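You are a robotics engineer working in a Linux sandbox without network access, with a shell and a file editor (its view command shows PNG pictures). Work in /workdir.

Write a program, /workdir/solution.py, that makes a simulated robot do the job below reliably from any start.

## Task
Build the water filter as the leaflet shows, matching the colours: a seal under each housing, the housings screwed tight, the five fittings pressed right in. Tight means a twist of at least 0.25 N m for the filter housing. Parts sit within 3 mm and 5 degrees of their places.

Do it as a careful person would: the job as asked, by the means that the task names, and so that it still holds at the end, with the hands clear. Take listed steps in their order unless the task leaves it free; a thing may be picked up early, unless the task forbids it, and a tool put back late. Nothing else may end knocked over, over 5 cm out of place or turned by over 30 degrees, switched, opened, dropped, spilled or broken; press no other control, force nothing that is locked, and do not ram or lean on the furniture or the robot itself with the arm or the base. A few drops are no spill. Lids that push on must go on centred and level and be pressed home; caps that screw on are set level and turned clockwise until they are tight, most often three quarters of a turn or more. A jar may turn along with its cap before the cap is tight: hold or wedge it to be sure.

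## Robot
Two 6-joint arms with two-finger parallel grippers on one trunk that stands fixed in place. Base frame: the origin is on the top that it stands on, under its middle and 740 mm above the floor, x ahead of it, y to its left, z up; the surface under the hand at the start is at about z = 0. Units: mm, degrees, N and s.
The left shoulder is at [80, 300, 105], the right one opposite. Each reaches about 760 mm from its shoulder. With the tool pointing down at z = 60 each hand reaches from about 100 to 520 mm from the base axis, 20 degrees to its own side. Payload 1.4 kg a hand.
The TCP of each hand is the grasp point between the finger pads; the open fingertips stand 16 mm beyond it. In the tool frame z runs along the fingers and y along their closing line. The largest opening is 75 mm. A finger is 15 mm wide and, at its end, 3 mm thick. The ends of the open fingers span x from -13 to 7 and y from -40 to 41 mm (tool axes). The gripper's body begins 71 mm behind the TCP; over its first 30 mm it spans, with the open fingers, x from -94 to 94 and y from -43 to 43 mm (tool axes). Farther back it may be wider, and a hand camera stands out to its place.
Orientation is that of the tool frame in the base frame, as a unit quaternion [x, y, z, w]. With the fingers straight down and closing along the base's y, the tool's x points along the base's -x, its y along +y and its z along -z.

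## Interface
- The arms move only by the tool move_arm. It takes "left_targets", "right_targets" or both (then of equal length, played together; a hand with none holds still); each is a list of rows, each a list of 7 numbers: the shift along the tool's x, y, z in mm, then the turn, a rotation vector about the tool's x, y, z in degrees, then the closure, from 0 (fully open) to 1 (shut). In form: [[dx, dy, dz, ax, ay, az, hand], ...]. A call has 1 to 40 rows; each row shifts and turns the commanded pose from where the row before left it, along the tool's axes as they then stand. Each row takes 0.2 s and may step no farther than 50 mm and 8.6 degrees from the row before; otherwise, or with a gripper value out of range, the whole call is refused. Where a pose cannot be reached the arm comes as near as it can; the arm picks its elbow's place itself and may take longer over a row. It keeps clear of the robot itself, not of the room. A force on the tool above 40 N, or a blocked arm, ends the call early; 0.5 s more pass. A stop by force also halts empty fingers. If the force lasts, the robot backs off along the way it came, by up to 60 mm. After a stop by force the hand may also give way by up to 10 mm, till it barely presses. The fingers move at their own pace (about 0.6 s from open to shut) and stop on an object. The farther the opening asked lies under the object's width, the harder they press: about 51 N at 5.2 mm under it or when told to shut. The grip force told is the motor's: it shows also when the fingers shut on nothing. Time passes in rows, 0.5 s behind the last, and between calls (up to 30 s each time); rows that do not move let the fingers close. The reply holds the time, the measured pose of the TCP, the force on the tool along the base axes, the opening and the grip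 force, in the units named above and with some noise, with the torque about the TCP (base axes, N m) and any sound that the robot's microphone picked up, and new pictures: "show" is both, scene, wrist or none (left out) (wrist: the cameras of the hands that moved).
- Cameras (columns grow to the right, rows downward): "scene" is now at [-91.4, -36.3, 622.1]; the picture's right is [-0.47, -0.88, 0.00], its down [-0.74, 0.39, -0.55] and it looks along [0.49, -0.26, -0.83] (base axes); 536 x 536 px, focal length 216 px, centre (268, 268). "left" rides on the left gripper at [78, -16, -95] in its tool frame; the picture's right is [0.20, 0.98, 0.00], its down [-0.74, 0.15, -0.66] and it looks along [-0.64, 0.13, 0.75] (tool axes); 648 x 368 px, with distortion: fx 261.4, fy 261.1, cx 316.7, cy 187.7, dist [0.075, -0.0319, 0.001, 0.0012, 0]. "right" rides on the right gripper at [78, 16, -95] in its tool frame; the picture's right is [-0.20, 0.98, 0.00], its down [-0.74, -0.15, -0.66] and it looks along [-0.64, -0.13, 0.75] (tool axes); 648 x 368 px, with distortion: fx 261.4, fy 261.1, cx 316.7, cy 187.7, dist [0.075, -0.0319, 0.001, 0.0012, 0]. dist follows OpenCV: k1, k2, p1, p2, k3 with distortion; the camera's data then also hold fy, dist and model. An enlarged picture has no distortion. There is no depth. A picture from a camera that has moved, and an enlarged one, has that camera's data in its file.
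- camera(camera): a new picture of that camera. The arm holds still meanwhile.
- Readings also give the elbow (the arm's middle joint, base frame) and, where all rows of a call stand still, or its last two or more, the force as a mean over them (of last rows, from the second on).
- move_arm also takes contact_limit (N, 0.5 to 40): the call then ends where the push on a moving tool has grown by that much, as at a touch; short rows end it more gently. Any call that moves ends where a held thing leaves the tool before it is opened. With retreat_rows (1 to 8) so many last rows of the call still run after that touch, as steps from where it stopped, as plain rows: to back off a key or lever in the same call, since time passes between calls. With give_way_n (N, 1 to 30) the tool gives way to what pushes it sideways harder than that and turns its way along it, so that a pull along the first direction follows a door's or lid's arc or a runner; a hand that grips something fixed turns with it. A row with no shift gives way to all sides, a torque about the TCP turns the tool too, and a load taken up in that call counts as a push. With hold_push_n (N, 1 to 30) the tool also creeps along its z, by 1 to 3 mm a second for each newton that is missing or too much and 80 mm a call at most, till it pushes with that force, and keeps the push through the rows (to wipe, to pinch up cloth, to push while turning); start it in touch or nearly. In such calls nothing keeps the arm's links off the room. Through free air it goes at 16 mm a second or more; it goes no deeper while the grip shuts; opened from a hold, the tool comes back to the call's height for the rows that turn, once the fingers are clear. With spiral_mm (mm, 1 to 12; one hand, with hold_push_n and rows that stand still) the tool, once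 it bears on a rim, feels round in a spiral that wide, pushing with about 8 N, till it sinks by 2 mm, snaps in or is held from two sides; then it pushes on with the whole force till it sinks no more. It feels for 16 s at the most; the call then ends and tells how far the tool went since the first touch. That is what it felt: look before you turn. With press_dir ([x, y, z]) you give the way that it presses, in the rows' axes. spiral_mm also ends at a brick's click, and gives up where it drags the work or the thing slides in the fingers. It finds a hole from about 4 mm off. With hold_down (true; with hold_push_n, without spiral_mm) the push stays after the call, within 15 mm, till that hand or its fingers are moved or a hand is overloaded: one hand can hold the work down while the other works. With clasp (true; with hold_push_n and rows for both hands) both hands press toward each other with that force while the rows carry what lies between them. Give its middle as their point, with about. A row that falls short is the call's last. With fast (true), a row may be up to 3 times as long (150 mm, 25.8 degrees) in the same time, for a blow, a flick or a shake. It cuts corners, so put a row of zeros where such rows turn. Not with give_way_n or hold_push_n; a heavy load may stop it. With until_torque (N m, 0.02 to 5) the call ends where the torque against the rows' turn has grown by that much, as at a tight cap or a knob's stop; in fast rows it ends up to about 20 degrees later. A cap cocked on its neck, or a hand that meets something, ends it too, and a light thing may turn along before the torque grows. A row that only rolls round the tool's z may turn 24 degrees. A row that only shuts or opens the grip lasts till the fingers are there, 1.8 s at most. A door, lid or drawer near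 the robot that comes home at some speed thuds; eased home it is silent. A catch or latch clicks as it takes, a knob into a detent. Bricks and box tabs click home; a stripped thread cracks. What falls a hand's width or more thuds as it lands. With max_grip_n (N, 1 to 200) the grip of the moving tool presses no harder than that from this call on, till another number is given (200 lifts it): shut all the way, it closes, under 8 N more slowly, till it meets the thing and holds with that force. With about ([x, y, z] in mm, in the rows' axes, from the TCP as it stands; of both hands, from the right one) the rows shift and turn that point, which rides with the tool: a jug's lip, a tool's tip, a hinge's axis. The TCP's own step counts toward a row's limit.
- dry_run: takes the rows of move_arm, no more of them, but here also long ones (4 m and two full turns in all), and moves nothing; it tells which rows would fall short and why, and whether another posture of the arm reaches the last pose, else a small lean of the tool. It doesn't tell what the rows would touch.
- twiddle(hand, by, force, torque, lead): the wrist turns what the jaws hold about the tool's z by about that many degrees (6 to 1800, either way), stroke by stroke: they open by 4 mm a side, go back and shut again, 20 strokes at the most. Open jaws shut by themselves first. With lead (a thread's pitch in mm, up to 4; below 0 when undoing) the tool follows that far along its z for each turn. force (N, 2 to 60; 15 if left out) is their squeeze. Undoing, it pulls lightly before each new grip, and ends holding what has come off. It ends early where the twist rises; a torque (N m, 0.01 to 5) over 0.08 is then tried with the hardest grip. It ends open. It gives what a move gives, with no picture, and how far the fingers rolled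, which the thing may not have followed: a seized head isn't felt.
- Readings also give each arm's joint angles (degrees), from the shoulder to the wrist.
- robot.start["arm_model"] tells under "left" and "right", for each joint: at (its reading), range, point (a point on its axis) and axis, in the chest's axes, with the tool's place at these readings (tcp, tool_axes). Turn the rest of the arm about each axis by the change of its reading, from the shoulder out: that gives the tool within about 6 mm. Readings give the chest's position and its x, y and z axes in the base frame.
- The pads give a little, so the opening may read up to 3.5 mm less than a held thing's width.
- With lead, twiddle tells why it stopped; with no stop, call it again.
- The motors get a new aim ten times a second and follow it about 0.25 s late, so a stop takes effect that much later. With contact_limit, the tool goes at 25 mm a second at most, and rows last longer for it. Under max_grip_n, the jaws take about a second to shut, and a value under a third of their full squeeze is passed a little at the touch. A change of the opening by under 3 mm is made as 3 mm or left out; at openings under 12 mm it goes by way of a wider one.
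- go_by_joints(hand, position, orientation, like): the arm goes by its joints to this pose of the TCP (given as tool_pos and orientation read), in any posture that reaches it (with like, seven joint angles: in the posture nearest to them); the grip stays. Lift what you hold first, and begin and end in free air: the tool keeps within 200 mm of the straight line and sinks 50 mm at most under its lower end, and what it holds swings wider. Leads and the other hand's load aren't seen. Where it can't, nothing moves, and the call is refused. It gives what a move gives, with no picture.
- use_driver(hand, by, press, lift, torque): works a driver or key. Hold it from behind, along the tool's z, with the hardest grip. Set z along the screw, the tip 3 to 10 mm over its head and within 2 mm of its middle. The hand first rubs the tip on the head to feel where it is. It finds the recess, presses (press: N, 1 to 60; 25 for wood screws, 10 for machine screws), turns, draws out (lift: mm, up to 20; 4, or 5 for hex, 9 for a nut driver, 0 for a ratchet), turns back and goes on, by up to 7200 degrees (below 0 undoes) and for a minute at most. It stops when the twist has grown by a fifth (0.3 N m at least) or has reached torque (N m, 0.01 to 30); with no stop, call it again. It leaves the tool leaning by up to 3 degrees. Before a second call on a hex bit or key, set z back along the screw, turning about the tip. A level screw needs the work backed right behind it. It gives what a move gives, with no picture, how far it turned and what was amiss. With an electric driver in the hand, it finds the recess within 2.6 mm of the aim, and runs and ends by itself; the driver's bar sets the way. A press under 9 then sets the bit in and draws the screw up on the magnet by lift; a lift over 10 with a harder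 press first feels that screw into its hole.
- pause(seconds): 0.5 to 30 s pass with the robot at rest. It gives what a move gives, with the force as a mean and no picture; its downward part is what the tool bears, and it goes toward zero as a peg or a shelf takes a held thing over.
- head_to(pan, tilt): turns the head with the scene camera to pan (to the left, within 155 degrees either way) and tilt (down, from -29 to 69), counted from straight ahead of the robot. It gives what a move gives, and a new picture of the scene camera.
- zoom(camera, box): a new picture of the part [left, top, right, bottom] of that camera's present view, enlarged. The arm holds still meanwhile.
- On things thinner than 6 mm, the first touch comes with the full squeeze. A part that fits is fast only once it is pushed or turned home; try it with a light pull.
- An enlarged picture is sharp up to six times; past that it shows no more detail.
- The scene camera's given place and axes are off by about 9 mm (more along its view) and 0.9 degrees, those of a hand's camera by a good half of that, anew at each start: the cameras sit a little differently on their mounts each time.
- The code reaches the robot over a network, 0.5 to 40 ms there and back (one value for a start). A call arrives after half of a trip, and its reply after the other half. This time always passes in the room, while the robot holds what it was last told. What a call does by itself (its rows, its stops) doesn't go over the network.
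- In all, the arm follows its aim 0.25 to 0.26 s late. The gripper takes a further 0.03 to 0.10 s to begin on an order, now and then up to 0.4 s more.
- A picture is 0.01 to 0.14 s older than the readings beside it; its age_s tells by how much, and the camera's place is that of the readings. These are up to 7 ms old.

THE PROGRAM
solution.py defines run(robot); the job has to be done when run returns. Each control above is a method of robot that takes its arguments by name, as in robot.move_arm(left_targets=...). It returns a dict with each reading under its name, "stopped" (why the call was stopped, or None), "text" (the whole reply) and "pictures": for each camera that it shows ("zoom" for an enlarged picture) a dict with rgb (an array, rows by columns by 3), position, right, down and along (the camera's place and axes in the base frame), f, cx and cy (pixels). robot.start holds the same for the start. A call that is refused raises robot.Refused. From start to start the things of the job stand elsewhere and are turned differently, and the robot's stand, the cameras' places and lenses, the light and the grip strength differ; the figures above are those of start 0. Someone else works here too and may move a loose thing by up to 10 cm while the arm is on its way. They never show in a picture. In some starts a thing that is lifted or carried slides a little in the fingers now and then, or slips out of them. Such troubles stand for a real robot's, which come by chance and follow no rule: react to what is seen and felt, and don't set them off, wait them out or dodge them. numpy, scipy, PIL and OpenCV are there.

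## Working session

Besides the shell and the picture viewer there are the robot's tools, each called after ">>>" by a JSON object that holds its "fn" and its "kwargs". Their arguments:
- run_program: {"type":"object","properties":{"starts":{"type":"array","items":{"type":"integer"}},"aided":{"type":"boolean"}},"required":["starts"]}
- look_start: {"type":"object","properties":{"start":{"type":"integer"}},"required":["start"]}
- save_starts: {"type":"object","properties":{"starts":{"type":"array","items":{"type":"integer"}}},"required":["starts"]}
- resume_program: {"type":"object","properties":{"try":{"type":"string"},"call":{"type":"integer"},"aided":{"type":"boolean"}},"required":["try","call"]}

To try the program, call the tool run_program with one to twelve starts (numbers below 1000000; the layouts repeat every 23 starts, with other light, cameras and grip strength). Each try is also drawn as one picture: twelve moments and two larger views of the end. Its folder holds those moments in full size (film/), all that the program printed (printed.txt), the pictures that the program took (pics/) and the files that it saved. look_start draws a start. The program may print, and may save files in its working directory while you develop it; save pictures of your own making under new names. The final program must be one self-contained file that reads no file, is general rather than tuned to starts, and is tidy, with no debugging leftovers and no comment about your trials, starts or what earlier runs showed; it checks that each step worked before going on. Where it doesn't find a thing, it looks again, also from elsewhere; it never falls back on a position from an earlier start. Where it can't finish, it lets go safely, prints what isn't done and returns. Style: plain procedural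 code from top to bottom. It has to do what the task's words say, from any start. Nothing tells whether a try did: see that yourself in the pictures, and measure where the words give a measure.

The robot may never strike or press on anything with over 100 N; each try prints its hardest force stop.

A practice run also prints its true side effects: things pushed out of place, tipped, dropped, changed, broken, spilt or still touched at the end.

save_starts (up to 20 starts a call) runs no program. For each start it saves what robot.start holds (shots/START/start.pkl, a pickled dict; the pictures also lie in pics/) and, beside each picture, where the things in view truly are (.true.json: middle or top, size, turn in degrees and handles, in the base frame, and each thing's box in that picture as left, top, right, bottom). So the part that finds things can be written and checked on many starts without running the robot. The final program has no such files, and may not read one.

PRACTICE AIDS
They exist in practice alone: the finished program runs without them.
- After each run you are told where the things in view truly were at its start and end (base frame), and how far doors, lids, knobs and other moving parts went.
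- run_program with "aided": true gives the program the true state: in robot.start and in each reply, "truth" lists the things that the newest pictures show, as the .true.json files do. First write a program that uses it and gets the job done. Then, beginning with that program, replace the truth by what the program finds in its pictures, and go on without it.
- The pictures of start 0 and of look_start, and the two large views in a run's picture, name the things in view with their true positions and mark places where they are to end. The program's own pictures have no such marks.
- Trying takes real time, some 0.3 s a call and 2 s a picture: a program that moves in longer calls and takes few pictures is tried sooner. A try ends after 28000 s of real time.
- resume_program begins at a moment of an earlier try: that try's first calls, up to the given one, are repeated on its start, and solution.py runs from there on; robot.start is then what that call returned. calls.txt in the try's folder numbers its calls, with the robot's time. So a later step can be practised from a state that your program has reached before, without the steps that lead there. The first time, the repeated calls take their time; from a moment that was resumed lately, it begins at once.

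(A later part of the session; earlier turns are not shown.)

```bash
cd /workdir && cat src/a_*.py src/b_*.py src/c_*.py
```

```text
"""Builds the water filter: seals, cartridges, housings and fittings, in the leaflet's order.

Units are mm, rad and N. A pose is a 4x4 matrix; most helpers also take stacks of them.
"""
from types import SimpleNamespace

import cv2
import numpy as np
from scipy.optimize import least_squares
from scipy.sparse.csgraph import dijkstra
from scipy.spatial.transform import Rotation

DEG = np.pi / 180
UP = np.array([0., 0., 1.])
RNG = np.random.default_rng(0)
now = SimpleNamespace()  # the robot, its arms and what is known of the table


def require(condition, complaint):
    """Breaks off the present attempt unless the condition holds."""
    if not condition:
        raise RuntimeError(complaint)


def attempt(step, *args):
    """Carries out a step and tells whether it went through."""
    try:
        step(*args)
    except (RuntimeError, now.robot.Refused) as setback:
        print('Setback:', setback)
        print('   at', len(now.log), [f.name for f in traceback.extract_tb(setback.__traceback__)][1:-1])  #dbg
        return False
    return True


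# ---------------------------------------------------------------- poses

def unit(v):
    return v / np.maximum(np.linalg.norm(v, axis=-1, keepdims=True), 1e-12)


def size(v):
    return np.linalg.norm(v, axis=-1)


def wrap(angle):
    return (angle + np.pi) % (2 * np.pi) - np.pi


def shift(x, y, z):
    x, y, z = np.broadcast_arrays(x, y, z)
    T = np.zeros(x.shape + (4, 4)) + np.eye(4)
    T[..., 0, 3], T[..., 1, 3], T[..., 2, 3] = x, y, z
    return T


def turn(axis, angle):
    angle = np.asarray(angle, float)
    i, j = (axis + 1) % 3, (axis + 2) % 3
    T = np.zeros(angle.shape + (4, 4)) + np.eye(4)
    T[..., i, i] = T[..., j, j] = np.cos(angle)
    T[..., j, i] = np.sin(angle)
    T[..., i, j] = -T[..., j, i]
    return T


def inv(T):
    S = np.zeros_like(T) + np.eye(4)
    S[..., :3, :3] = np.swapaxes(T[..., :3, :3], -1, -2)
    S[..., :3, 3:] = -S[..., :3, :3] @ T[..., :3, 3:]
    return S


def apply(T, points):
    return np.asarray(points, float) @ T[:3, :3].T + T[:3, 3]


def twist(v):
    """The pose made of a shift v[:3] and a rotation vector v[3:]."""
    v = np.array(v, float)
    T = shift(v[..., 0], v[..., 1], v[..., 2])
    T[..., :3, :3] = Rotation.from_rotvec(v[..., 3:].reshape(-1, 3)).as_matrix().reshape(v.shape[:-1] + (3, 3))
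    return T


def untwist(T):
    w = Rotation.from_matrix(T[..., :3, :3].reshape(-1, 3, 3)).as_rotvec().reshape(T.shape[:-2] + (3,))
    return np.concatenate([T[..., :3, 3], w], -1)


def levelled(T):
    """The nearest pose that stands flat on the table."""
    return shift(T[0, 3], T[1, 3], 0) @ turn(2, np.arctan2(T[1, 0], T[0, 0]))


def raised(T, height):
    return shift(0, 0, height) @ T


# ---------------------------------------------------------------- the arms

SIDE = {'right': 1, 'left': -1}
AXES = [2, 1, 1, 1, 2, 0]
LINKS = [shift(0, 0, 0), shift(20, 0, 105), shift(0, 0, 264), shift(245, 0, 60), shift(74, 0, 0), shift(0, 0, 0)]
TOOL = shift(166.3, 0, -44) @ turn(1, 90 * DEG)
LOW = np.radians([-140, -88, -88, -88, -88, -118])
HIGH = np.radians([140, 118, 85, 88, 88, 118])
MASSES = [(1, 1.5, (0, 0, 130)), (2, 1., (120, 0, 50)), (3, .45, (50, 0, 30)), (4, .4, (20, 0, 0)), (5, .7, (80, 0, -20))]
PARK = np.radians([0, -30, -20, 50, 0, 0])


def frames(hand, q):
    """The frames of the six joints and of the tool."""
    T, out = shift(60, -300 * SIDE[hand], 0), []
    for i in range(6):
        T = T @ LINKS[i] @ turn(AXES[i], q[..., i])
        out.append(T)
    return out + [T @ TOOL]


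def forward(hand, q):
    return frames(hand, q)[6]


def inverse(hand, T):
    """Joint angles for tool poses, and the room left to the nearest limit (below 0: out of reach)."""
    x, y, z = T[..., :3, 0], T[..., :3, 1], T[..., :3, 2]
    wrist = T[..., :3, 3] - 166.3 * z - 44 * x - [60, -300 * SIDE[hand], 105]
    q1 = np.arctan2(wrist[..., 1], wrist[..., 0])
    c, s = np.cos(q1), np.sin(q1)
    q5 = np.arcsin(np.clip(z[..., 1] * c - z[..., 0] * s, -1, 1))
    pitch = np.arctan2(-z[..., 2], z[..., 0] * c + z[..., 1] * s)
    radius = size(wrist[..., :2])
    out, high = radius - 20 - 74 * np.cos(pitch), wrist[..., 2] + 74 * np.sin(pitch)
    span, fore = np.hypot(out, high), np.hypot(245, 60)
    at_shoulder = (264 ** 2 + span ** 2 - fore ** 2) / (2 * 264 * span)
    at_elbow = (264 ** 2 + fore ** 2 - span ** 2) / (2 * 264 * fore)
    q2 = np.arctan2(out, high) - np.arccos(np.clip(at_shoulder, -1, 1))
    q3 = np.pi / 2 - np.arccos(np.clip(at_elbow, -1, 1)) + np.arctan2(60, 245)
    top = np.stack([np.sin(pitch) * c, np.sin(pitch) * s, np.cos(pitch)], -1)
    q6 = np.arctan2((y * top).sum(-1), -(x * top).sum(-1))
    q = np.stack([q1, q2, q3, wrap(pitch - q2 - q3), q5, q6], -1)
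    room = np.minimum(np.minimum(q - LOW, HIGH - q).min(-1), (radius - 50) / 300)
    return q, np.where(abs(at_shoulder) > 1, -1, np.minimum(room, 78 * DEG - abs(q5)))


def jacobian(hand, q, point):
    """How a point on the tool (m) and the tool's turn (rad) follow each joint; a row for each joint."""
    F = frames(hand, q)
    axes = np.stack([F[i][..., :3, AXES[i]] for i in range(6)], -2)
    arms = np.stack([point - F[i][..., :3, 3] for i in range(6)], -2)
    return np.concatenate([np.cross(axes, arms) / 1000, axes], -1)


def gravity_load(hand, q):
    """The torque of the arm's own weight on each joint, in N m."""
    F, load = frames(hand, q), np.zeros(q.shape)
    for link, mass, centre in MASSES:
        load[..., :link + 1] -= 9.81 * mass * jacobian(hand, q, F[link][..., :3, :] @ (*centre, 1))[..., :link + 1, 2]
    return load


# ---------------------------------------------------------------- the things of the job

# Colours as log(R/G), log(B/G) and a range of log brightness, all counted from the table's.
TINTS = {'table': (0, 0, -.62, .6), 'white': (.17, -.15, -.3, 2), 'black': (.1, -.05, -4, -.7),
         'red': (.85, -.17, -2, 2), 'orange': (.68, -.74, -2, 2), 'yellow': (.24, -.86, -2, 2),
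         'wood': (.39, -.49, -2, 2), 'green': (-.42, -.55, -2, 2), 'blue': (-.27, .36, -2, 2),
         'clear': (-.16, .17, -.5, 2)}
COLOURS = list(TINTS) + ['brass', 'grey', 'hole', 'dial', 'chrome']
CHROME = COLOURS.index('chrome')
LOOKS_LIKE = {'brass': dict(wood=1, yellow=1, orange=1), 'clear': dict(blue=1), 'blue': dict(clear=.4),
              'yellow': dict(wood=.5), 'orange': dict(wood=.5), 'grey': dict.fromkeys(TINTS, 1),
              'hole': dict(wood=1, black=1), 'dial': dict(white=1, table=.6, clear=.6)}
MATCH = np.array([[LOOKS_LIKE.get(colour, {}).get(tint, tint == colour) for tint in TINTS] for colour in COLOURS], 'f')


def quads(rings, colour):
    faces = np.stack([rings[:-1, :-1], rings[:-1, 1:], rings[1:, 1:], rings[1:, :-1]], 2).reshape(-1, 4, 3)
    return faces, np.full(len(faces), COLOURS.index(colour))


def lathe(profile, colour, T=np.eye(4), sides=24):
    r, z = np.array(profile, float).T[..., None]
    a = np.linspace(0, 2 * np.pi, sides + 1)
    return quads(apply(T, np.stack([r * np.cos(a), r * np.sin(a), z + 0 * a], -1)), colour)


def block(low, high, colour):
    square = [(1, 0), (1, 1), (0, 1), (0, 0), (1, 0)]
    rings = np.array([[(.5, .5, 0)] * 5, [(*s, 0) for s in square], [(*s, 1) for s in square], [(.5, .5, 1)] * 5])
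    return quads(low + rings * np.subtract(high, low), colour)


def slab(low, high, r, colour):
    """A block with its edges rounded to the radius r."""
    k = np.r_[:16, 0]
    a, (x0, y0, z0), (x1, y1, z1) = (k - k // 4) * np.pi / 6, np.add(low, r), np.subtract(high, r)
    corners = np.array([(x1, y1), (x0, y1), (x0, y0), (x1, y0)])[k // 4]
    rings = [np.c_[corners + r * np.cos(b) * np.c_[np.cos(a), np.sin(a)], 0 * a + z + r * np.sin(b)]
             for z, first in ((z0, -90), (z1, 0)) for b in np.radians([first, first + 30, first + 60, first + 90])]
    return quads(np.array(rings + [rings[-1] * UP]), colour)


def tube(path, radius, colour):
    """A pipe along a path in the y-z plane."""
    steps = unit(np.diff(path, axis=0))
    side = np.cross(unit(np.r_[steps[:1], steps[1:] + steps[:-1], steps[-1:]]), [1, 0, 0])
    a = np.linspace(0, 2 * np.pi, 17)[:, None]
    rings = path[:, None] + radius * (np.cos(a) * [1, 0, 0] + np.sin(a) * side[:, None])
    return quads(np.r_[0 * rings[:1] + path[0], rings, 0 * rings[:1] + path[-1]], colour)


def mesh(*pieces):
    """Faces with their normals and colours, and the edges between them."""
    faces, colour = (np.concatenate(x) for x in zip(*pieces))
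    area = np.cross(faces[:, 2] - faces[:, 0], faces[:, 3] - faces[:, 1]) / 2
    normal = unit(area)
    corners, waiting, shared = np.round(faces * 50 + .123).astype(int), {}, []
    for face in range(len(faces)):
        for k in range(4):
            a, b = corners[face, k].tobytes(), corners[face, (k + 1) % 4].tobytes()
            if a != b and (b, a) in waiting:
                shared.append((face, k, waiting.pop((b, a))))
            else:
                waiting[a, b] = face
    one, k, other = np.array(shared).T
    return dict(faces=faces, normal=normal, area=size(area), colour=colour, rough=.3, enough=.5, one=one, other=other,
                start=faces[one, k], end=faces[one, (k + 1) % 4],
                crease=((normal[one] * normal[other]).sum(1) < .65) & (colour[one] != CHROME) | (colour[one] != colour[other]))


def can(radius, z0, z1, T=np.eye(4)):
    """A cylinder as an obstacle: its pose and half sizes."""
    return T @ shift(0, 0, (z0 + z1) / 2), np.array([radius, (z1 - z0) / 2])


def box(low, high):
    return shift(*np.add(low, high) / 2), np.subtract(high, low) / 2


def stem(radius):
    return [(0, 0), (radius - .8, 0), (radius, .8), (radius, 15)]


def across(width, heights, depths, spins=(0,), aside=0, spare=15, leans=(*range(-120, 121, 10), -45, 45), cost=0):
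    """Grips across a thing's axis, which lies that deep beyond the TCP: tool pose, width, opening and cost."""
    return [(turn(2, spin * DEG) @ shift(0, aside, height) @ turn(1, (180 + lean) * DEG) @ shift(0, 0, -depth),
             width, min(width + spare, 75), cost + .06 * depth)
            for spin in spins for height in heights for depth in depths for lean in leans]


def lying(m, angles):
    """The poses in which a shape touches the table, for pairs of tilt and spin in degrees."""
    tilt, spin = np.radians(angles).reshape(-1, 2).T
    poses = turn(1, tilt) @ turn(2, spin)
    return raised(poses, -(poses[:, 2, :3] @ m['corners'].T).min(1))


def shape(pieces, solids, keys, anchor, least, grain, rests, grips=(), is_round=True):
    """A kind of thing. Its z axis points up when it is mounted, from its lowest point.

    It is sought as a patch of a key colour, of at least that area, round its anchor, in steps of grain.
    rests are the ways it can lie, as (tilt, spin) in degrees; it is laid down in one of the first two.
    Where it leans on something, it is sought in the poses of leans.
    """
    m = mesh(*pieces)
    points = np.concatenate([m['start'] + k / 6 * (m['end'] - m['start']) for k in range(7)])
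    m.update(solids=solids, keys=[COLOURS.index(key) for key in keys.split()], anchor=np.array(anchor, float),
             least=least, grain=grain, grips=grips, round=is_round, centre=np.array([0, 0, points[:, 2].max() / 2]),
             reach=size(np.ptp(points, axis=0)) / 2, dots=points[np.unique(points // 12, axis=0, return_index=True)[1]],
             fine=points[np.unique(points // 4, axis=0, return_index=True)[1]],
             corners=np.unique(m['start'].round(2), axis=0))
    leans = ([(tilt, 0) for tilt in range(20, 180, 23)] if is_round else
             [(tilt + more, spin + twisted) for tilt, spin in rests for more, twisted in ((-25, 0), (25, 0), (0, -45), (0, 45))])
    m.update(rests=lying(m, rests), leans=lying(m, leans))
    return m


def cartridge(colour):
    profile = [(5.6, 0), (18.1, 0), (18.1, 8), (17.6, 8.1), (17.6, 86.9), (18.1, 87), (18.1, 95), (5.6, 95), (5.6, 0)]
    return shape([lathe(profile, colour, sides=32)], [can(18, 0, 95)], colour, (0, 0, 60), 600, 5, [(0, 0), (90, 0)],
                 across(36, (50,), (0,), spare=20) + across(36, (66, 82), (0,), spare=20, cost=.3))


NECKS = {colour: shift(87 * (k - 1), 30.5, 0) for k, colour in enumerate(['yellow', 'black', 'orange'])}
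SOCKETS = {name: (shift(54 * (k - 2), -45.45, 0), colour, bore) for k, (name, colour, bore) in enumerate(
    [('elbow', 'blue', 5.05), ('gauge', 'black', 4.65), ('bung', 'red', 6.), ('knob', 'green', 3.75), ('spout', 'grey', 6.9)])}
DECK, NECK_TOP, SPIGOT_TOP, SOCKET_TOP, RACK_TOP = 30., 44.8, 53., 47.8, 24.
RACK_HOLES = [(-84.3, -30.2, 7.), (-30, 25, 4.), (15, -29.5, 4.7), (50, 25, 6.3), (95, -29.5, 5.3)]
NOZZLE = shift(0, 0, 31) @ turn(0, 90 * DEG)
BEND = np.linspace(0, np.pi / 2, 7)
SWAN = np.r_[[(0, 0, 40.5)], np.c_[0 * BEND, 26.2 * np.cos(BEND) - 26.2, 105.1 + 26.2 * np.sin(BEND)],
             np.c_[0 * BEND, -45.3 - 14.6 * np.sin(BEND), 116.7 + 14.6 * np.cos(BEND)], [(0, -59.9, 101.3)]]

SHAPES = {
    'base': shape(
        [lathe([(19.5, DECK), (22.7, DECK), (22.7, NECK_TOP), (19.5, NECK_TOP), (19.5, DECK)], colour, T, 32)
         for colour, T in NECKS.items()]
        + [lathe([(4.95, DECK), (4.95, 50), (3, SPIGOT_TOP), (0, SPIGOT_TOP)], colour, T, 16) for colour, T in NECKS.items()]
        + [lathe([(11.45, DECK), (11.45, SOCKET_TOP), (bore, SOCKET_TOP), (bore, DECK)], colour, T)
           for T, colour, bore in SOCKETS.values()],
        [box((-135, -68, 0), (135, 68, DECK))] + [can(22.7, 0, NECK_TOP, T) for T in NECKS.values()]
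        + [can(5, 0, SPIGOT_TOP, T) for T in NECKS.values()] + [can(11.5, 0, SOCKET_TOP, T) for T, _, _ in SOCKETS.values()],
        'red', (0, -45.45, 42), 150, 3.5, [], is_round=False),
    'rack': shape(
        [block((-112, -47.3, 0), (112, 47.3, RACK_TOP), 'wood')]
        + [lathe([(r + more, 0), (r * more, 0)], colour, shift(x, y, RACK_TOP), 16)
           for x, y, r in RACK_HOLES[1:] for more, colour in ((1, 'wood'), (0, 'hole'))],
        [box((-112, -47.3, 0), (112, 47.3, RACK_TOP))], 'wood', (0, 0, RACK_TOP), 7000, 11, [(0, 0)], is_round=False),
    'board': shape([block((-120, -33, 0), (120, 33, 5), 'wood')],
                   [box((-120, -33, 0), (120, 33, 5))] + [can(26, 0, 16, shift(x, 0, 0)) for x in (-87, 0, 87)],
                   'wood', (0, 0, 5), 3000, 11, [(0, 0)], is_round=False),
    'seal': shape(
        [lathe([(26.3 + 2.5 * np.sin(a), 2.5 - 2.6 * np.cos(a)) for a in np.arange(.5, 9) * np.pi / 4], 'red', sides=32)], [can(29, 0, 5)],
        'red', (0, 0, 5), 150, 2.2, [(0, 0)],
        [grip for lean in range(-30, 31, 10) for aside in (26, -26) for grip in across(
            4.7, (2 + abs(lean) / 8.5,), (16,), aside=aside, spare=13, leans=(lean,), cost=abs(lean) / 2.5 - 1)]),
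    'yellow': cartridge('yellow'), 'black': cartridge('black'), 'orange': cartridge('orange'),
    'housing': shape(
        [lathe([(24.1, 14), (24.1, 0), (28.4, 0), (28.4, 14), (27.8, 14.1)], 'blue', sides=32),
         lathe([(27.8, 14.1), (27.8, 92)], 'clear', sides=32),
< truncated lines 323-340 >
...ed', (0, 0, 22), 100, 2.5, [(90, 0), (0, 0), (72, 0), (180, 0)],
        across(20.5, (22, 25), (6, 10, 12.5))),
    'knob': shape(
        [lathe(stem(3.3), 'brass'), lathe([(3.3, 15), (8.9, 15), (8.9, 21), (0, 21)], 'green'),
         lathe([(0, 21), (15, 21), (15, 34.3), (12.1, 38), (0, 38)], 'green', sides=6)],
        [can(3.3, 0, 15), can(9, 15, 21), can(15, 21, 38)], 'green', (0, 0, 29), 150, 3,
        [(90, 30), (60, 0), (90, 0), (60, 30), (180, 0)],
        across(28, (28,), (3, 7, 11))),
    'spout': shape(
        [lathe(stem(6.5) + [(10, 15), (10, 36), (6.3, 40.5), (0, 40.5)], 'chrome'), tube(SWAN, 4.7, 'chrome')],
        [can(6.5, 0, 15), can(10, 15, 40), can(5, 34, 115), box((-5, -65, 118), (5, -5, 136)), can(5, 101, 125, shift(0, -60, 0))],
        'chrome', (0, 0, 25), 500, 4, [(93, 0), (93, 180)],
        across(20, (29,), (8,), range(0, 360, 15), spare=22, leans=range(-90, 91, 10))
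        + across(20, (27,), (11, 13), (0, 180), spare=22, leans=range(-80, 81, 10), cost=1)
        + [grip for height in (56, 72) for grip in across(9.4, (height,), (3,), range(0, 360, 15), 0, 26, range(-90, 91, 15), height / 6 - 9)]
        + across(9.4, (56, 72, 88), (11.5,), (0, 180), 0, 20, (*range(-90, -49, 10), *range(50, 91, 10)), 3)
        + across(9.4, (85, 100), (3,), (90, 270), 0, 26, range(-90, 91, 10), 8), False),
}
SHAPES['base'].update(rests=np.eye(4)[None], enough=.18)
WHOLE_BASE = dict(SHAPES['base'], **mesh(slab((-135, -67.7, 5.5), (135, 68.4, DECK + .3), 4.2, 'grey'),
                                         (SHAPES['base']['faces'], SHAPES['base']['colour'])))
WHOLE_BASE['enough'] = .25
SHAPES['housing']['rough'] = .5
SHAPES['seal']['leans'] = SHAPES['seal']['leans'][:4]
SHAPES['spout']['centre'] = np.array([0, 0, 25.])


# ---------------------------------------------------------------- pictures

def camera_pose(raw):
    pose = shift(*raw['position'])
    pose[:3, :3] = Rotation.from_matrix(np.c_[raw['right'], raw['down'], raw['along']]).as_matrix()
    return pose


def picture(raw):
    """An undistorted picture with a colour label for each pixel; 'busy' marks edges and 'known' what has been accounted for."""
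    rgb, f, centre = raw['rgb'], raw['f'], np.array([raw['cx'], raw['cy']]) - .5
    if 'dist' in raw:
        lens, ideal = (np.array([[f, 0, centre[0]], [0, fy, centre[1]], [0, 0, 1]]) for fy in (raw['fy'], f))
        maps = cv2.initUndistortRectifyMap(lens, np.array(raw['dist'], float), None, ideal, rgb.shape[1::-1], cv2.CV_32FC1)
        rgb = cv2.remap(rgb, *maps, cv2.INTER_CUBIC, borderMode=cv2.BORDER_REPLICATE)
    image = cv2.GaussianBlur(rgb.astype('f'), (0, 0), .7)
    log = np.log(cv2.GaussianBlur(image, (0, 0), .7) + 4)
    tint = np.dstack([log[..., 0] - log[..., 1], log[..., 2] - log[..., 1], log.max(2)])
    some, table = tint[::4, ::4].reshape(-1, 3), np.array([-.28, .11, 4.7], 'f')
    for _ in range(3):
        like = (size(some[:, :2] - table[:2]) < .1) & (some[:, 2] > 4.1)
        if like.mean() > .06:
            table = (np.median(some[like], 0) * 3 + [-.28, .11, 4.7]).astype('f') / 4
    u, v, light = cv2.split(tint - table)
    label, best = np.zeros(u.shape, np.uint8), np.full(u.shape, np.inf, 'f')
    for k, (u0, v0, dark, bright) in enumerate(TINTS.values()):
        miss = (u - u0) ** 2 + (v - v0) ** 2 + (light - np.clip(light, dark, bright)) ** 2
        label[miss < best] = k
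        best = np.minimum(best, miss)
    steep = np.sqrt((cv2.Sobel(image, -1, 1, 0) ** 2 + cv2.Sobel(image, -1, 0, 1) ** 2).sum(2)) / 8
    busy = cv2.GaussianBlur(np.clip((steep - 1.5 * np.median(steep)) / 3, 0, 1), (0, 0), 1)
    return dict(image=image, label=label, busy=busy, f=f, centre=centre, pose=camera_pose(raw),
                screens=[], known=np.zeros_like(label), shadow=np.zeros_like(label))


def pixel(p, points):
    return points[..., :2] / np.maximum(points[..., 2:], 1) * p['f'] + p['centre']


def labels(p, uv, layer='label'):
    flat = uv.reshape(len(uv), -1, 2).astype('f')
    return cv2.remap(p[layer], flat, None, cv2.INTER_NEAREST).reshape(uv.shape[:-1])


def in_view(p, uv, border=4):
    return ((uv > border) & (uv < np.array(p['label'].shape[::-1]) - 1 - border)).all(-1)


def on_plane(p, uv, z):
    """Where the rays through the pixels uv come down to the height z."""
    ray = np.concatenate([(uv - p['centre']) / p['f'], np.ones(uv.shape[:-1] + (1,))], -1) @ p['pose'][:3, :3].T
    return p['pose'][:3, 3] + ray * (z - p['pose'][2, 3]) / np.minimum(ray[..., 2:], -1e-3)


def screen(p, faces):
    """Those of the faces, given in the camera's frame, that can hide something: their planes and boxes."""
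    normal = np.cross(faces[:, 2] - faces[:, 0], faces[:, 3] - faces[:, 1])
    level = (normal * faces[:, 0]).sum(1)
    front = (level < 0) & (faces[..., 2].max(1) > 1)
    faces, uv = faces[front], pixel(p, faces[front])
    sides = np.cross(faces, np.roll(faces, -1, 1))
    return np.concatenate([normal[front, None], sides], 1), level[front], uv.min(1), uv.max(1)


def hidden(p, points, screens):
    """Which points, given in the camera's frame, lie behind one of the screens."""
    behind, uv, nearer = np.zeros(len(points), bool), pixel(p, points), points - .4 * unit(points)
    for planes, level, low, high in screens:
        near = (low < uv.max(0, initial=0)).all(1) & (high > uv.min(0, initial=9999)).all(1)
        if near.any():
            reach = (planes[near].reshape(-1, 3) @ nearer.T).reshape(near.sum(), 5, -1)
            behind |= ((reach[:, 0] < level[near, None]) & (reach[:, 1:].max(1) <= 0)).any(0)
    return behind


def outline(m, T, p, count=220):
    """Points on the visible edges of mesh m at pose T in the camera's frame, with their outward normals."""
    facing = ((inv(T)[:3, 3] - m['faces'][:, 0]) * m['normal']).sum(1) > 0
    one, other = facing[m['one']], facing[m['other']]
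    edge = np.nonzero((one != other) | (one & m['crease']))[0]
    a, b = apply(T, m['start'][edge]), apply(T, m['end'][edge])
    along = pixel(p, b) - pixel(p, a)
    ends = np.r_[0, np.cumsum(size(along) * (a[:, 2] > 15) * (b[:, 2] > 15) * in_view(p, pixel(p, (a + b) / 2), -300))]
    step = np.clip(ends[-1] / count, 2.5, 9 if count > 100 else 99)
    marks = np.arange(step / 2, ends[-1], step)
    k = np.searchsorted(ends, marks) - 1
    edge, points = edge[k], a[k] + ((marks - ends[k]) / (ends[k + 1] - ends[k]))[:, None] * (b - a)[k]
    normal = unit(along[k])[:, ::-1] * [-1, 1] * np.where(one[edge], 1, -1)[:, None]
    own = ~hidden(p, points, [screen(p, apply(T, m['faces'][facing]))])
    seen = own & in_view(p, pixel(p, points)) & ~hidden(p, points, p['screens'] if count > 100 else [])
    edge = edge[seen]
    return dict(points=apply(inv(T), points[seen]), normal=normal[seen], rim=(one != other)[edge], step=step,
                colour=m['colour'][np.where(one, m['one'], m['other'])[edge]], share=seen.sum() / max(own.sum(), 1))


def likeness(p, colour, uv):
    """How well the pixels uv suit the colours; chrome is told by the many edges of what it mirrors."""
    return labels(p, uv, 'busy') if colour.min() == CHROME else MATCH[colour, labels(p, uv)]


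def find_edges(p, uv, c, reaches):
    """For each point of an outline: the offset to the likeliest edge across it, within about its reach, and how sure that is."""
    reach = np.quantile(reaches, .75)
    h, chrome = max(.5, reach / 14), c['colour'].min() == CHROME
    s = np.arange(-reach - 2 * h, reach + 2.1 * h, h)
    line = (uv[:, None] + c['normal'][:, None] * s[:, None]).astype('f')
    aside = (c['normal'][:, None, ::-1] * [1, -1]).astype('f')
    values = sum(cv2.remap(p['image'], line + k * aside, None, cv2.INTER_LINEAR, borderMode=cv2.BORDER_REPLICATE) for k in (-1, 0, 1))
    slope = size(values[:, 2:] - values[:, :-2]) / (6 * h)
    depth = c['normal'][:, None] * (4 if chrome else max(2, reach / 5))
    inside, outside = (likeness(p, c['colour'][:, None], line[:, 2:-2] + k * depth) for k in (-1, 1))
    if chrome:
        fit = (.3 + inside) * (1.3 - outside) / np.sqrt(np.maximum(slope[:, 1:-1], 12))
        inside = (.6 + .4 * inside) * (1 - .3 * outside)
    else:
        fit = (.12 + .88 * inside) * (1 - .4 * outside * c['rim'][:, None])
    peak = (slope[:, 1:-1] >= slope[:, :-2]) & (slope[:, 1:-1] > slope[:, 2:])
    best = (np.sqrt(slope[:, 1:-1]) * peak * fit * np.exp(-(s[2:-2] / reaches[:, None]) ** 2)).argmax(1)
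    row = np.arange(len(best))
    before, at, after = (slope[row, best + k] for k in range(3))
    offset = s[best + 2] + h * np.clip(.5 * (before - after) / np.minimum(before - 2 * at + after, -1e-6), -1, 1)
    return offset, np.clip((at - 1.2) / 4, 0, 1) * peak[row, best] * (.2 + .8 * inside[row, best])


def belief(T, centre, spread, spins=False):
    """Information on a thing's own twist, from spreads (mm, degrees) along the axes that T is given in."""
    R = T[:3, :3]
    A = np.block([[R, R @ np.cross(np.eye(3), centre).T], [np.zeros((3, 3)), R]])
    A[:, 5] *= not spins
    A /= (np.array(spread) * [1, 1, 1, DEG, DEG, DEG])[:, None]
    return A.T @ A


def track(m, T, p, reaches, prior=np.zeros((6, 6)), believed=None):
    """Fits mesh m to the picture's edges, from pose T in the camera's frame; reaches are search widths in mm.

    Returns the pose, the share of the outline that was found, and the information on the pose.
    """
    believed, score, info = T if believed is None else believed, 0., np.zeros((6, 6))
    for reach in reaches:
        c = outline(m, T, p)
        if len(c['points']) < 12:
            return T, 0., np.zeros((6, 6))
        points, normal = c['points'], c['normal']
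        at = apply(T, points)
        scale = p['f'] / at[:, 2]
        offset, sure = find_edges(p, pixel(p, at), c, np.maximum(reach * scale, 2))
        target = (pixel(p, at) * normal).sum(1) + offset
        slack = np.maximum(.7, max(m['rough'], reach / 4) * scale)
        for _ in range(4):
            at = apply(T, points)
            miss = target - (pixel(p, at) * normal).sum(1)
            pull = np.c_[normal, -(normal * at[:, :2]).sum(1) / at[:, 2]] * p['f'] / at[:, 2:] @ T[:3, :3]
            J = np.c_[pull, np.cross(points, pull)]
            weight = sure / (1 + (miss / slack) ** 2) ** 2
            JW = J.T * weight * min(1, c['step'] / 4) / (1 + (.3 * scale) ** 2)
            info = JW @ J
            damping = np.diag([.02] * 3 + [100] * 3)
            T = T @ twist(np.linalg.solve(info + prior + damping, JW @ miss - prior @ untwist(inv(believed) @ T)))
        score = np.average(sure * np.exp(-(miss / slack / 1.5) ** 2), weights=1 + c['rim'])
    return T, score * min(1, .4 + .6 * c['share'] / m['enough']), info


def settle(kind, T, p, reaches, spread=(50, 50, .5, 1, 1, 90)):
    """Fits a thing that rests near the pose T; poses are in the base frame."""
    m, view = SHAPES[kind], inv(p['pose'])
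    T, score, _ = track(m, view @ T, p, reaches, belief(T, m['centre'], spread, m['round']))
    return score, p['pose'] @ T


def best_first(fits):
    return sorted(fits, key=lambda fit: -fit[0])


def agreement(p, kind, T):
    """How much of a thing at the pose T the picture would show, and which share of that has the thing's colour."""
    m, S = SHAPES[kind], inv(p['pose']) @ T
    points = apply(S, m['faces'].mean(1))
    uv = pixel(p, points)[None]
    facing = m['area'] * np.maximum(-(unit(points) * (m['normal'] @ S[:3, :3].T)).sum(1), 0)
    shown = facing * (in_view(p, uv) & (labels(p, uv, 'shadow') == 0))[0] * (points[:, 2] > 30) * ~hidden(p, points, p['screens'])
    return shown.sum() / facing.sum(), likeness(p, m['colour'], uv)[0] @ shown / max(shown.sum(), 1)


def patches(m, key, p, near, within):
    """Groups of pixels where a thing's anchor may be, going by its colour."""
    mask = (p['busy'] > .6 if key == CHROME else (MATCH[key] == 1)[p['label']]) > p['known']
    mask = cv2.morphologyEx(mask.astype(np.uint8), cv2.MORPH_OPEN, np.ones((8, 8) if key == CHROME else (3, 3), np.uint8))
    _, groups, stats, middles = cv2.connectedComponentsWithStats(mask)
    spots = on_plane(p, middles, m['anchor'][2] / 2)
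    scales = p['f'] / np.maximum(apply(inv(p['pose']), spots)[:, 2], 30)
    areas = stats[1:, 4] / scales[1:] ** 2
    for k in np.nonzero((areas > m['least']) & (areas < 30 * m['reach'] ** 2))[0] + 1:
        v, u = np.nonzero(groups[stats[k, 1]:, stats[k, 0]:][:stats[k, 3], :stats[k, 2]] == k)
        area = np.zeros(stats[k, 3:1:-1], np.uint8)
        cv2.fillConvexPoly(area, cv2.convexHull(np.c_[u, v].astype(np.int32)), 1)
        step = max(1, int(m['grain'] * scales[k] * .8))
        uv = np.argwhere(area[::step, ::step])[:, ::-1] * step + stats[k, :2]
        uv = uv[size(on_plane(p, uv, m['anchor'][2] / 2)[:, :2] - near[:2]) < within + m['anchor'][2] / 2]
        for piece in np.array_split(uv, 1 + len(uv) // 800)[:4]:
            if len(piece):
                yield piece


def coarse_fits(m, p, uv, rest):
    """For each way that a thing in this rest may be turned: where among the pixels uv its anchor suits best, and how well."""
    view, spots = inv(p['pose']), on_plane(p, uv, apply(rest, m['anchor'])[2])
    steps = 1 if m['round'] and abs(rest[2, 2]) > .99 else int(np.clip(m['reach'] * 3 / m['grain'], 18, 72))
    middle, fits = spots.mean(0), []
    moves = ((spots - middle) @ view[:3, :3].T)[:, None]
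    for yaw in np.arange(steps) * 2 * np.pi / steps:
        T = turn(2, yaw) @ rest
        T = shift(*middle - apply(T, m['anchor'])) @ T
        c = outline(m, view @ T, p, 70)
        if c['rim'].sum() > 10:
            at = (apply(view @ T, c['points']) + moves).astype('f')
            edge, depth = pixel(p, at), c['normal'] * m['grain'] * .7 * p['f'] / at[0, 0, 2]
            inside, outside = (likeness(p, c['colour'], edge + k * depth) for k in (-1, 1))
            fit = np.maximum(inside * (1 - .7 * outside * c['rim']), .4 * labels(p, edge - depth, 'known')).mean(1)
            fits.append((fit.max(), shift(*spots[fit.argmax()] - middle) @ T))
    return best_first(fits)


def detect(kind, p, near, within, rests, tries=8, play=(.5, .5)):
    """Likely poses of a thing in a picture, with their scores, the best first; play is that of its height and its tilt."""
    m, found, tried = SHAPES[kind], [], []
    guesses = [(fit + .12 * (rank == 0), T) for key in m['keys'] for uv in patches(m, key, p, near, within) for rest in rests
               for rank, (fit, T) in enumerate(coarse_fits(m, p, uv, rest)) if fit > .25]
    for _, T in best_first(guesses):
        close = [S for S in tried if size(apply(S, m['centre']) - apply(T, m['centre'])) < m['reach'] * .6]
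        if len(tried) < tries and len(close) < 3 + len(rests) and all(size(untwist(inv(S) @ T)[3:]) > 25 * DEG for S in close):
            tried.append(T)
            found.append(settle(kind, T, p, m['grain'] * np.array([2.2, 1.5, 1, .6, .3]), (50, 50, *play, play[1], 90)))
    return best_first(found)
```

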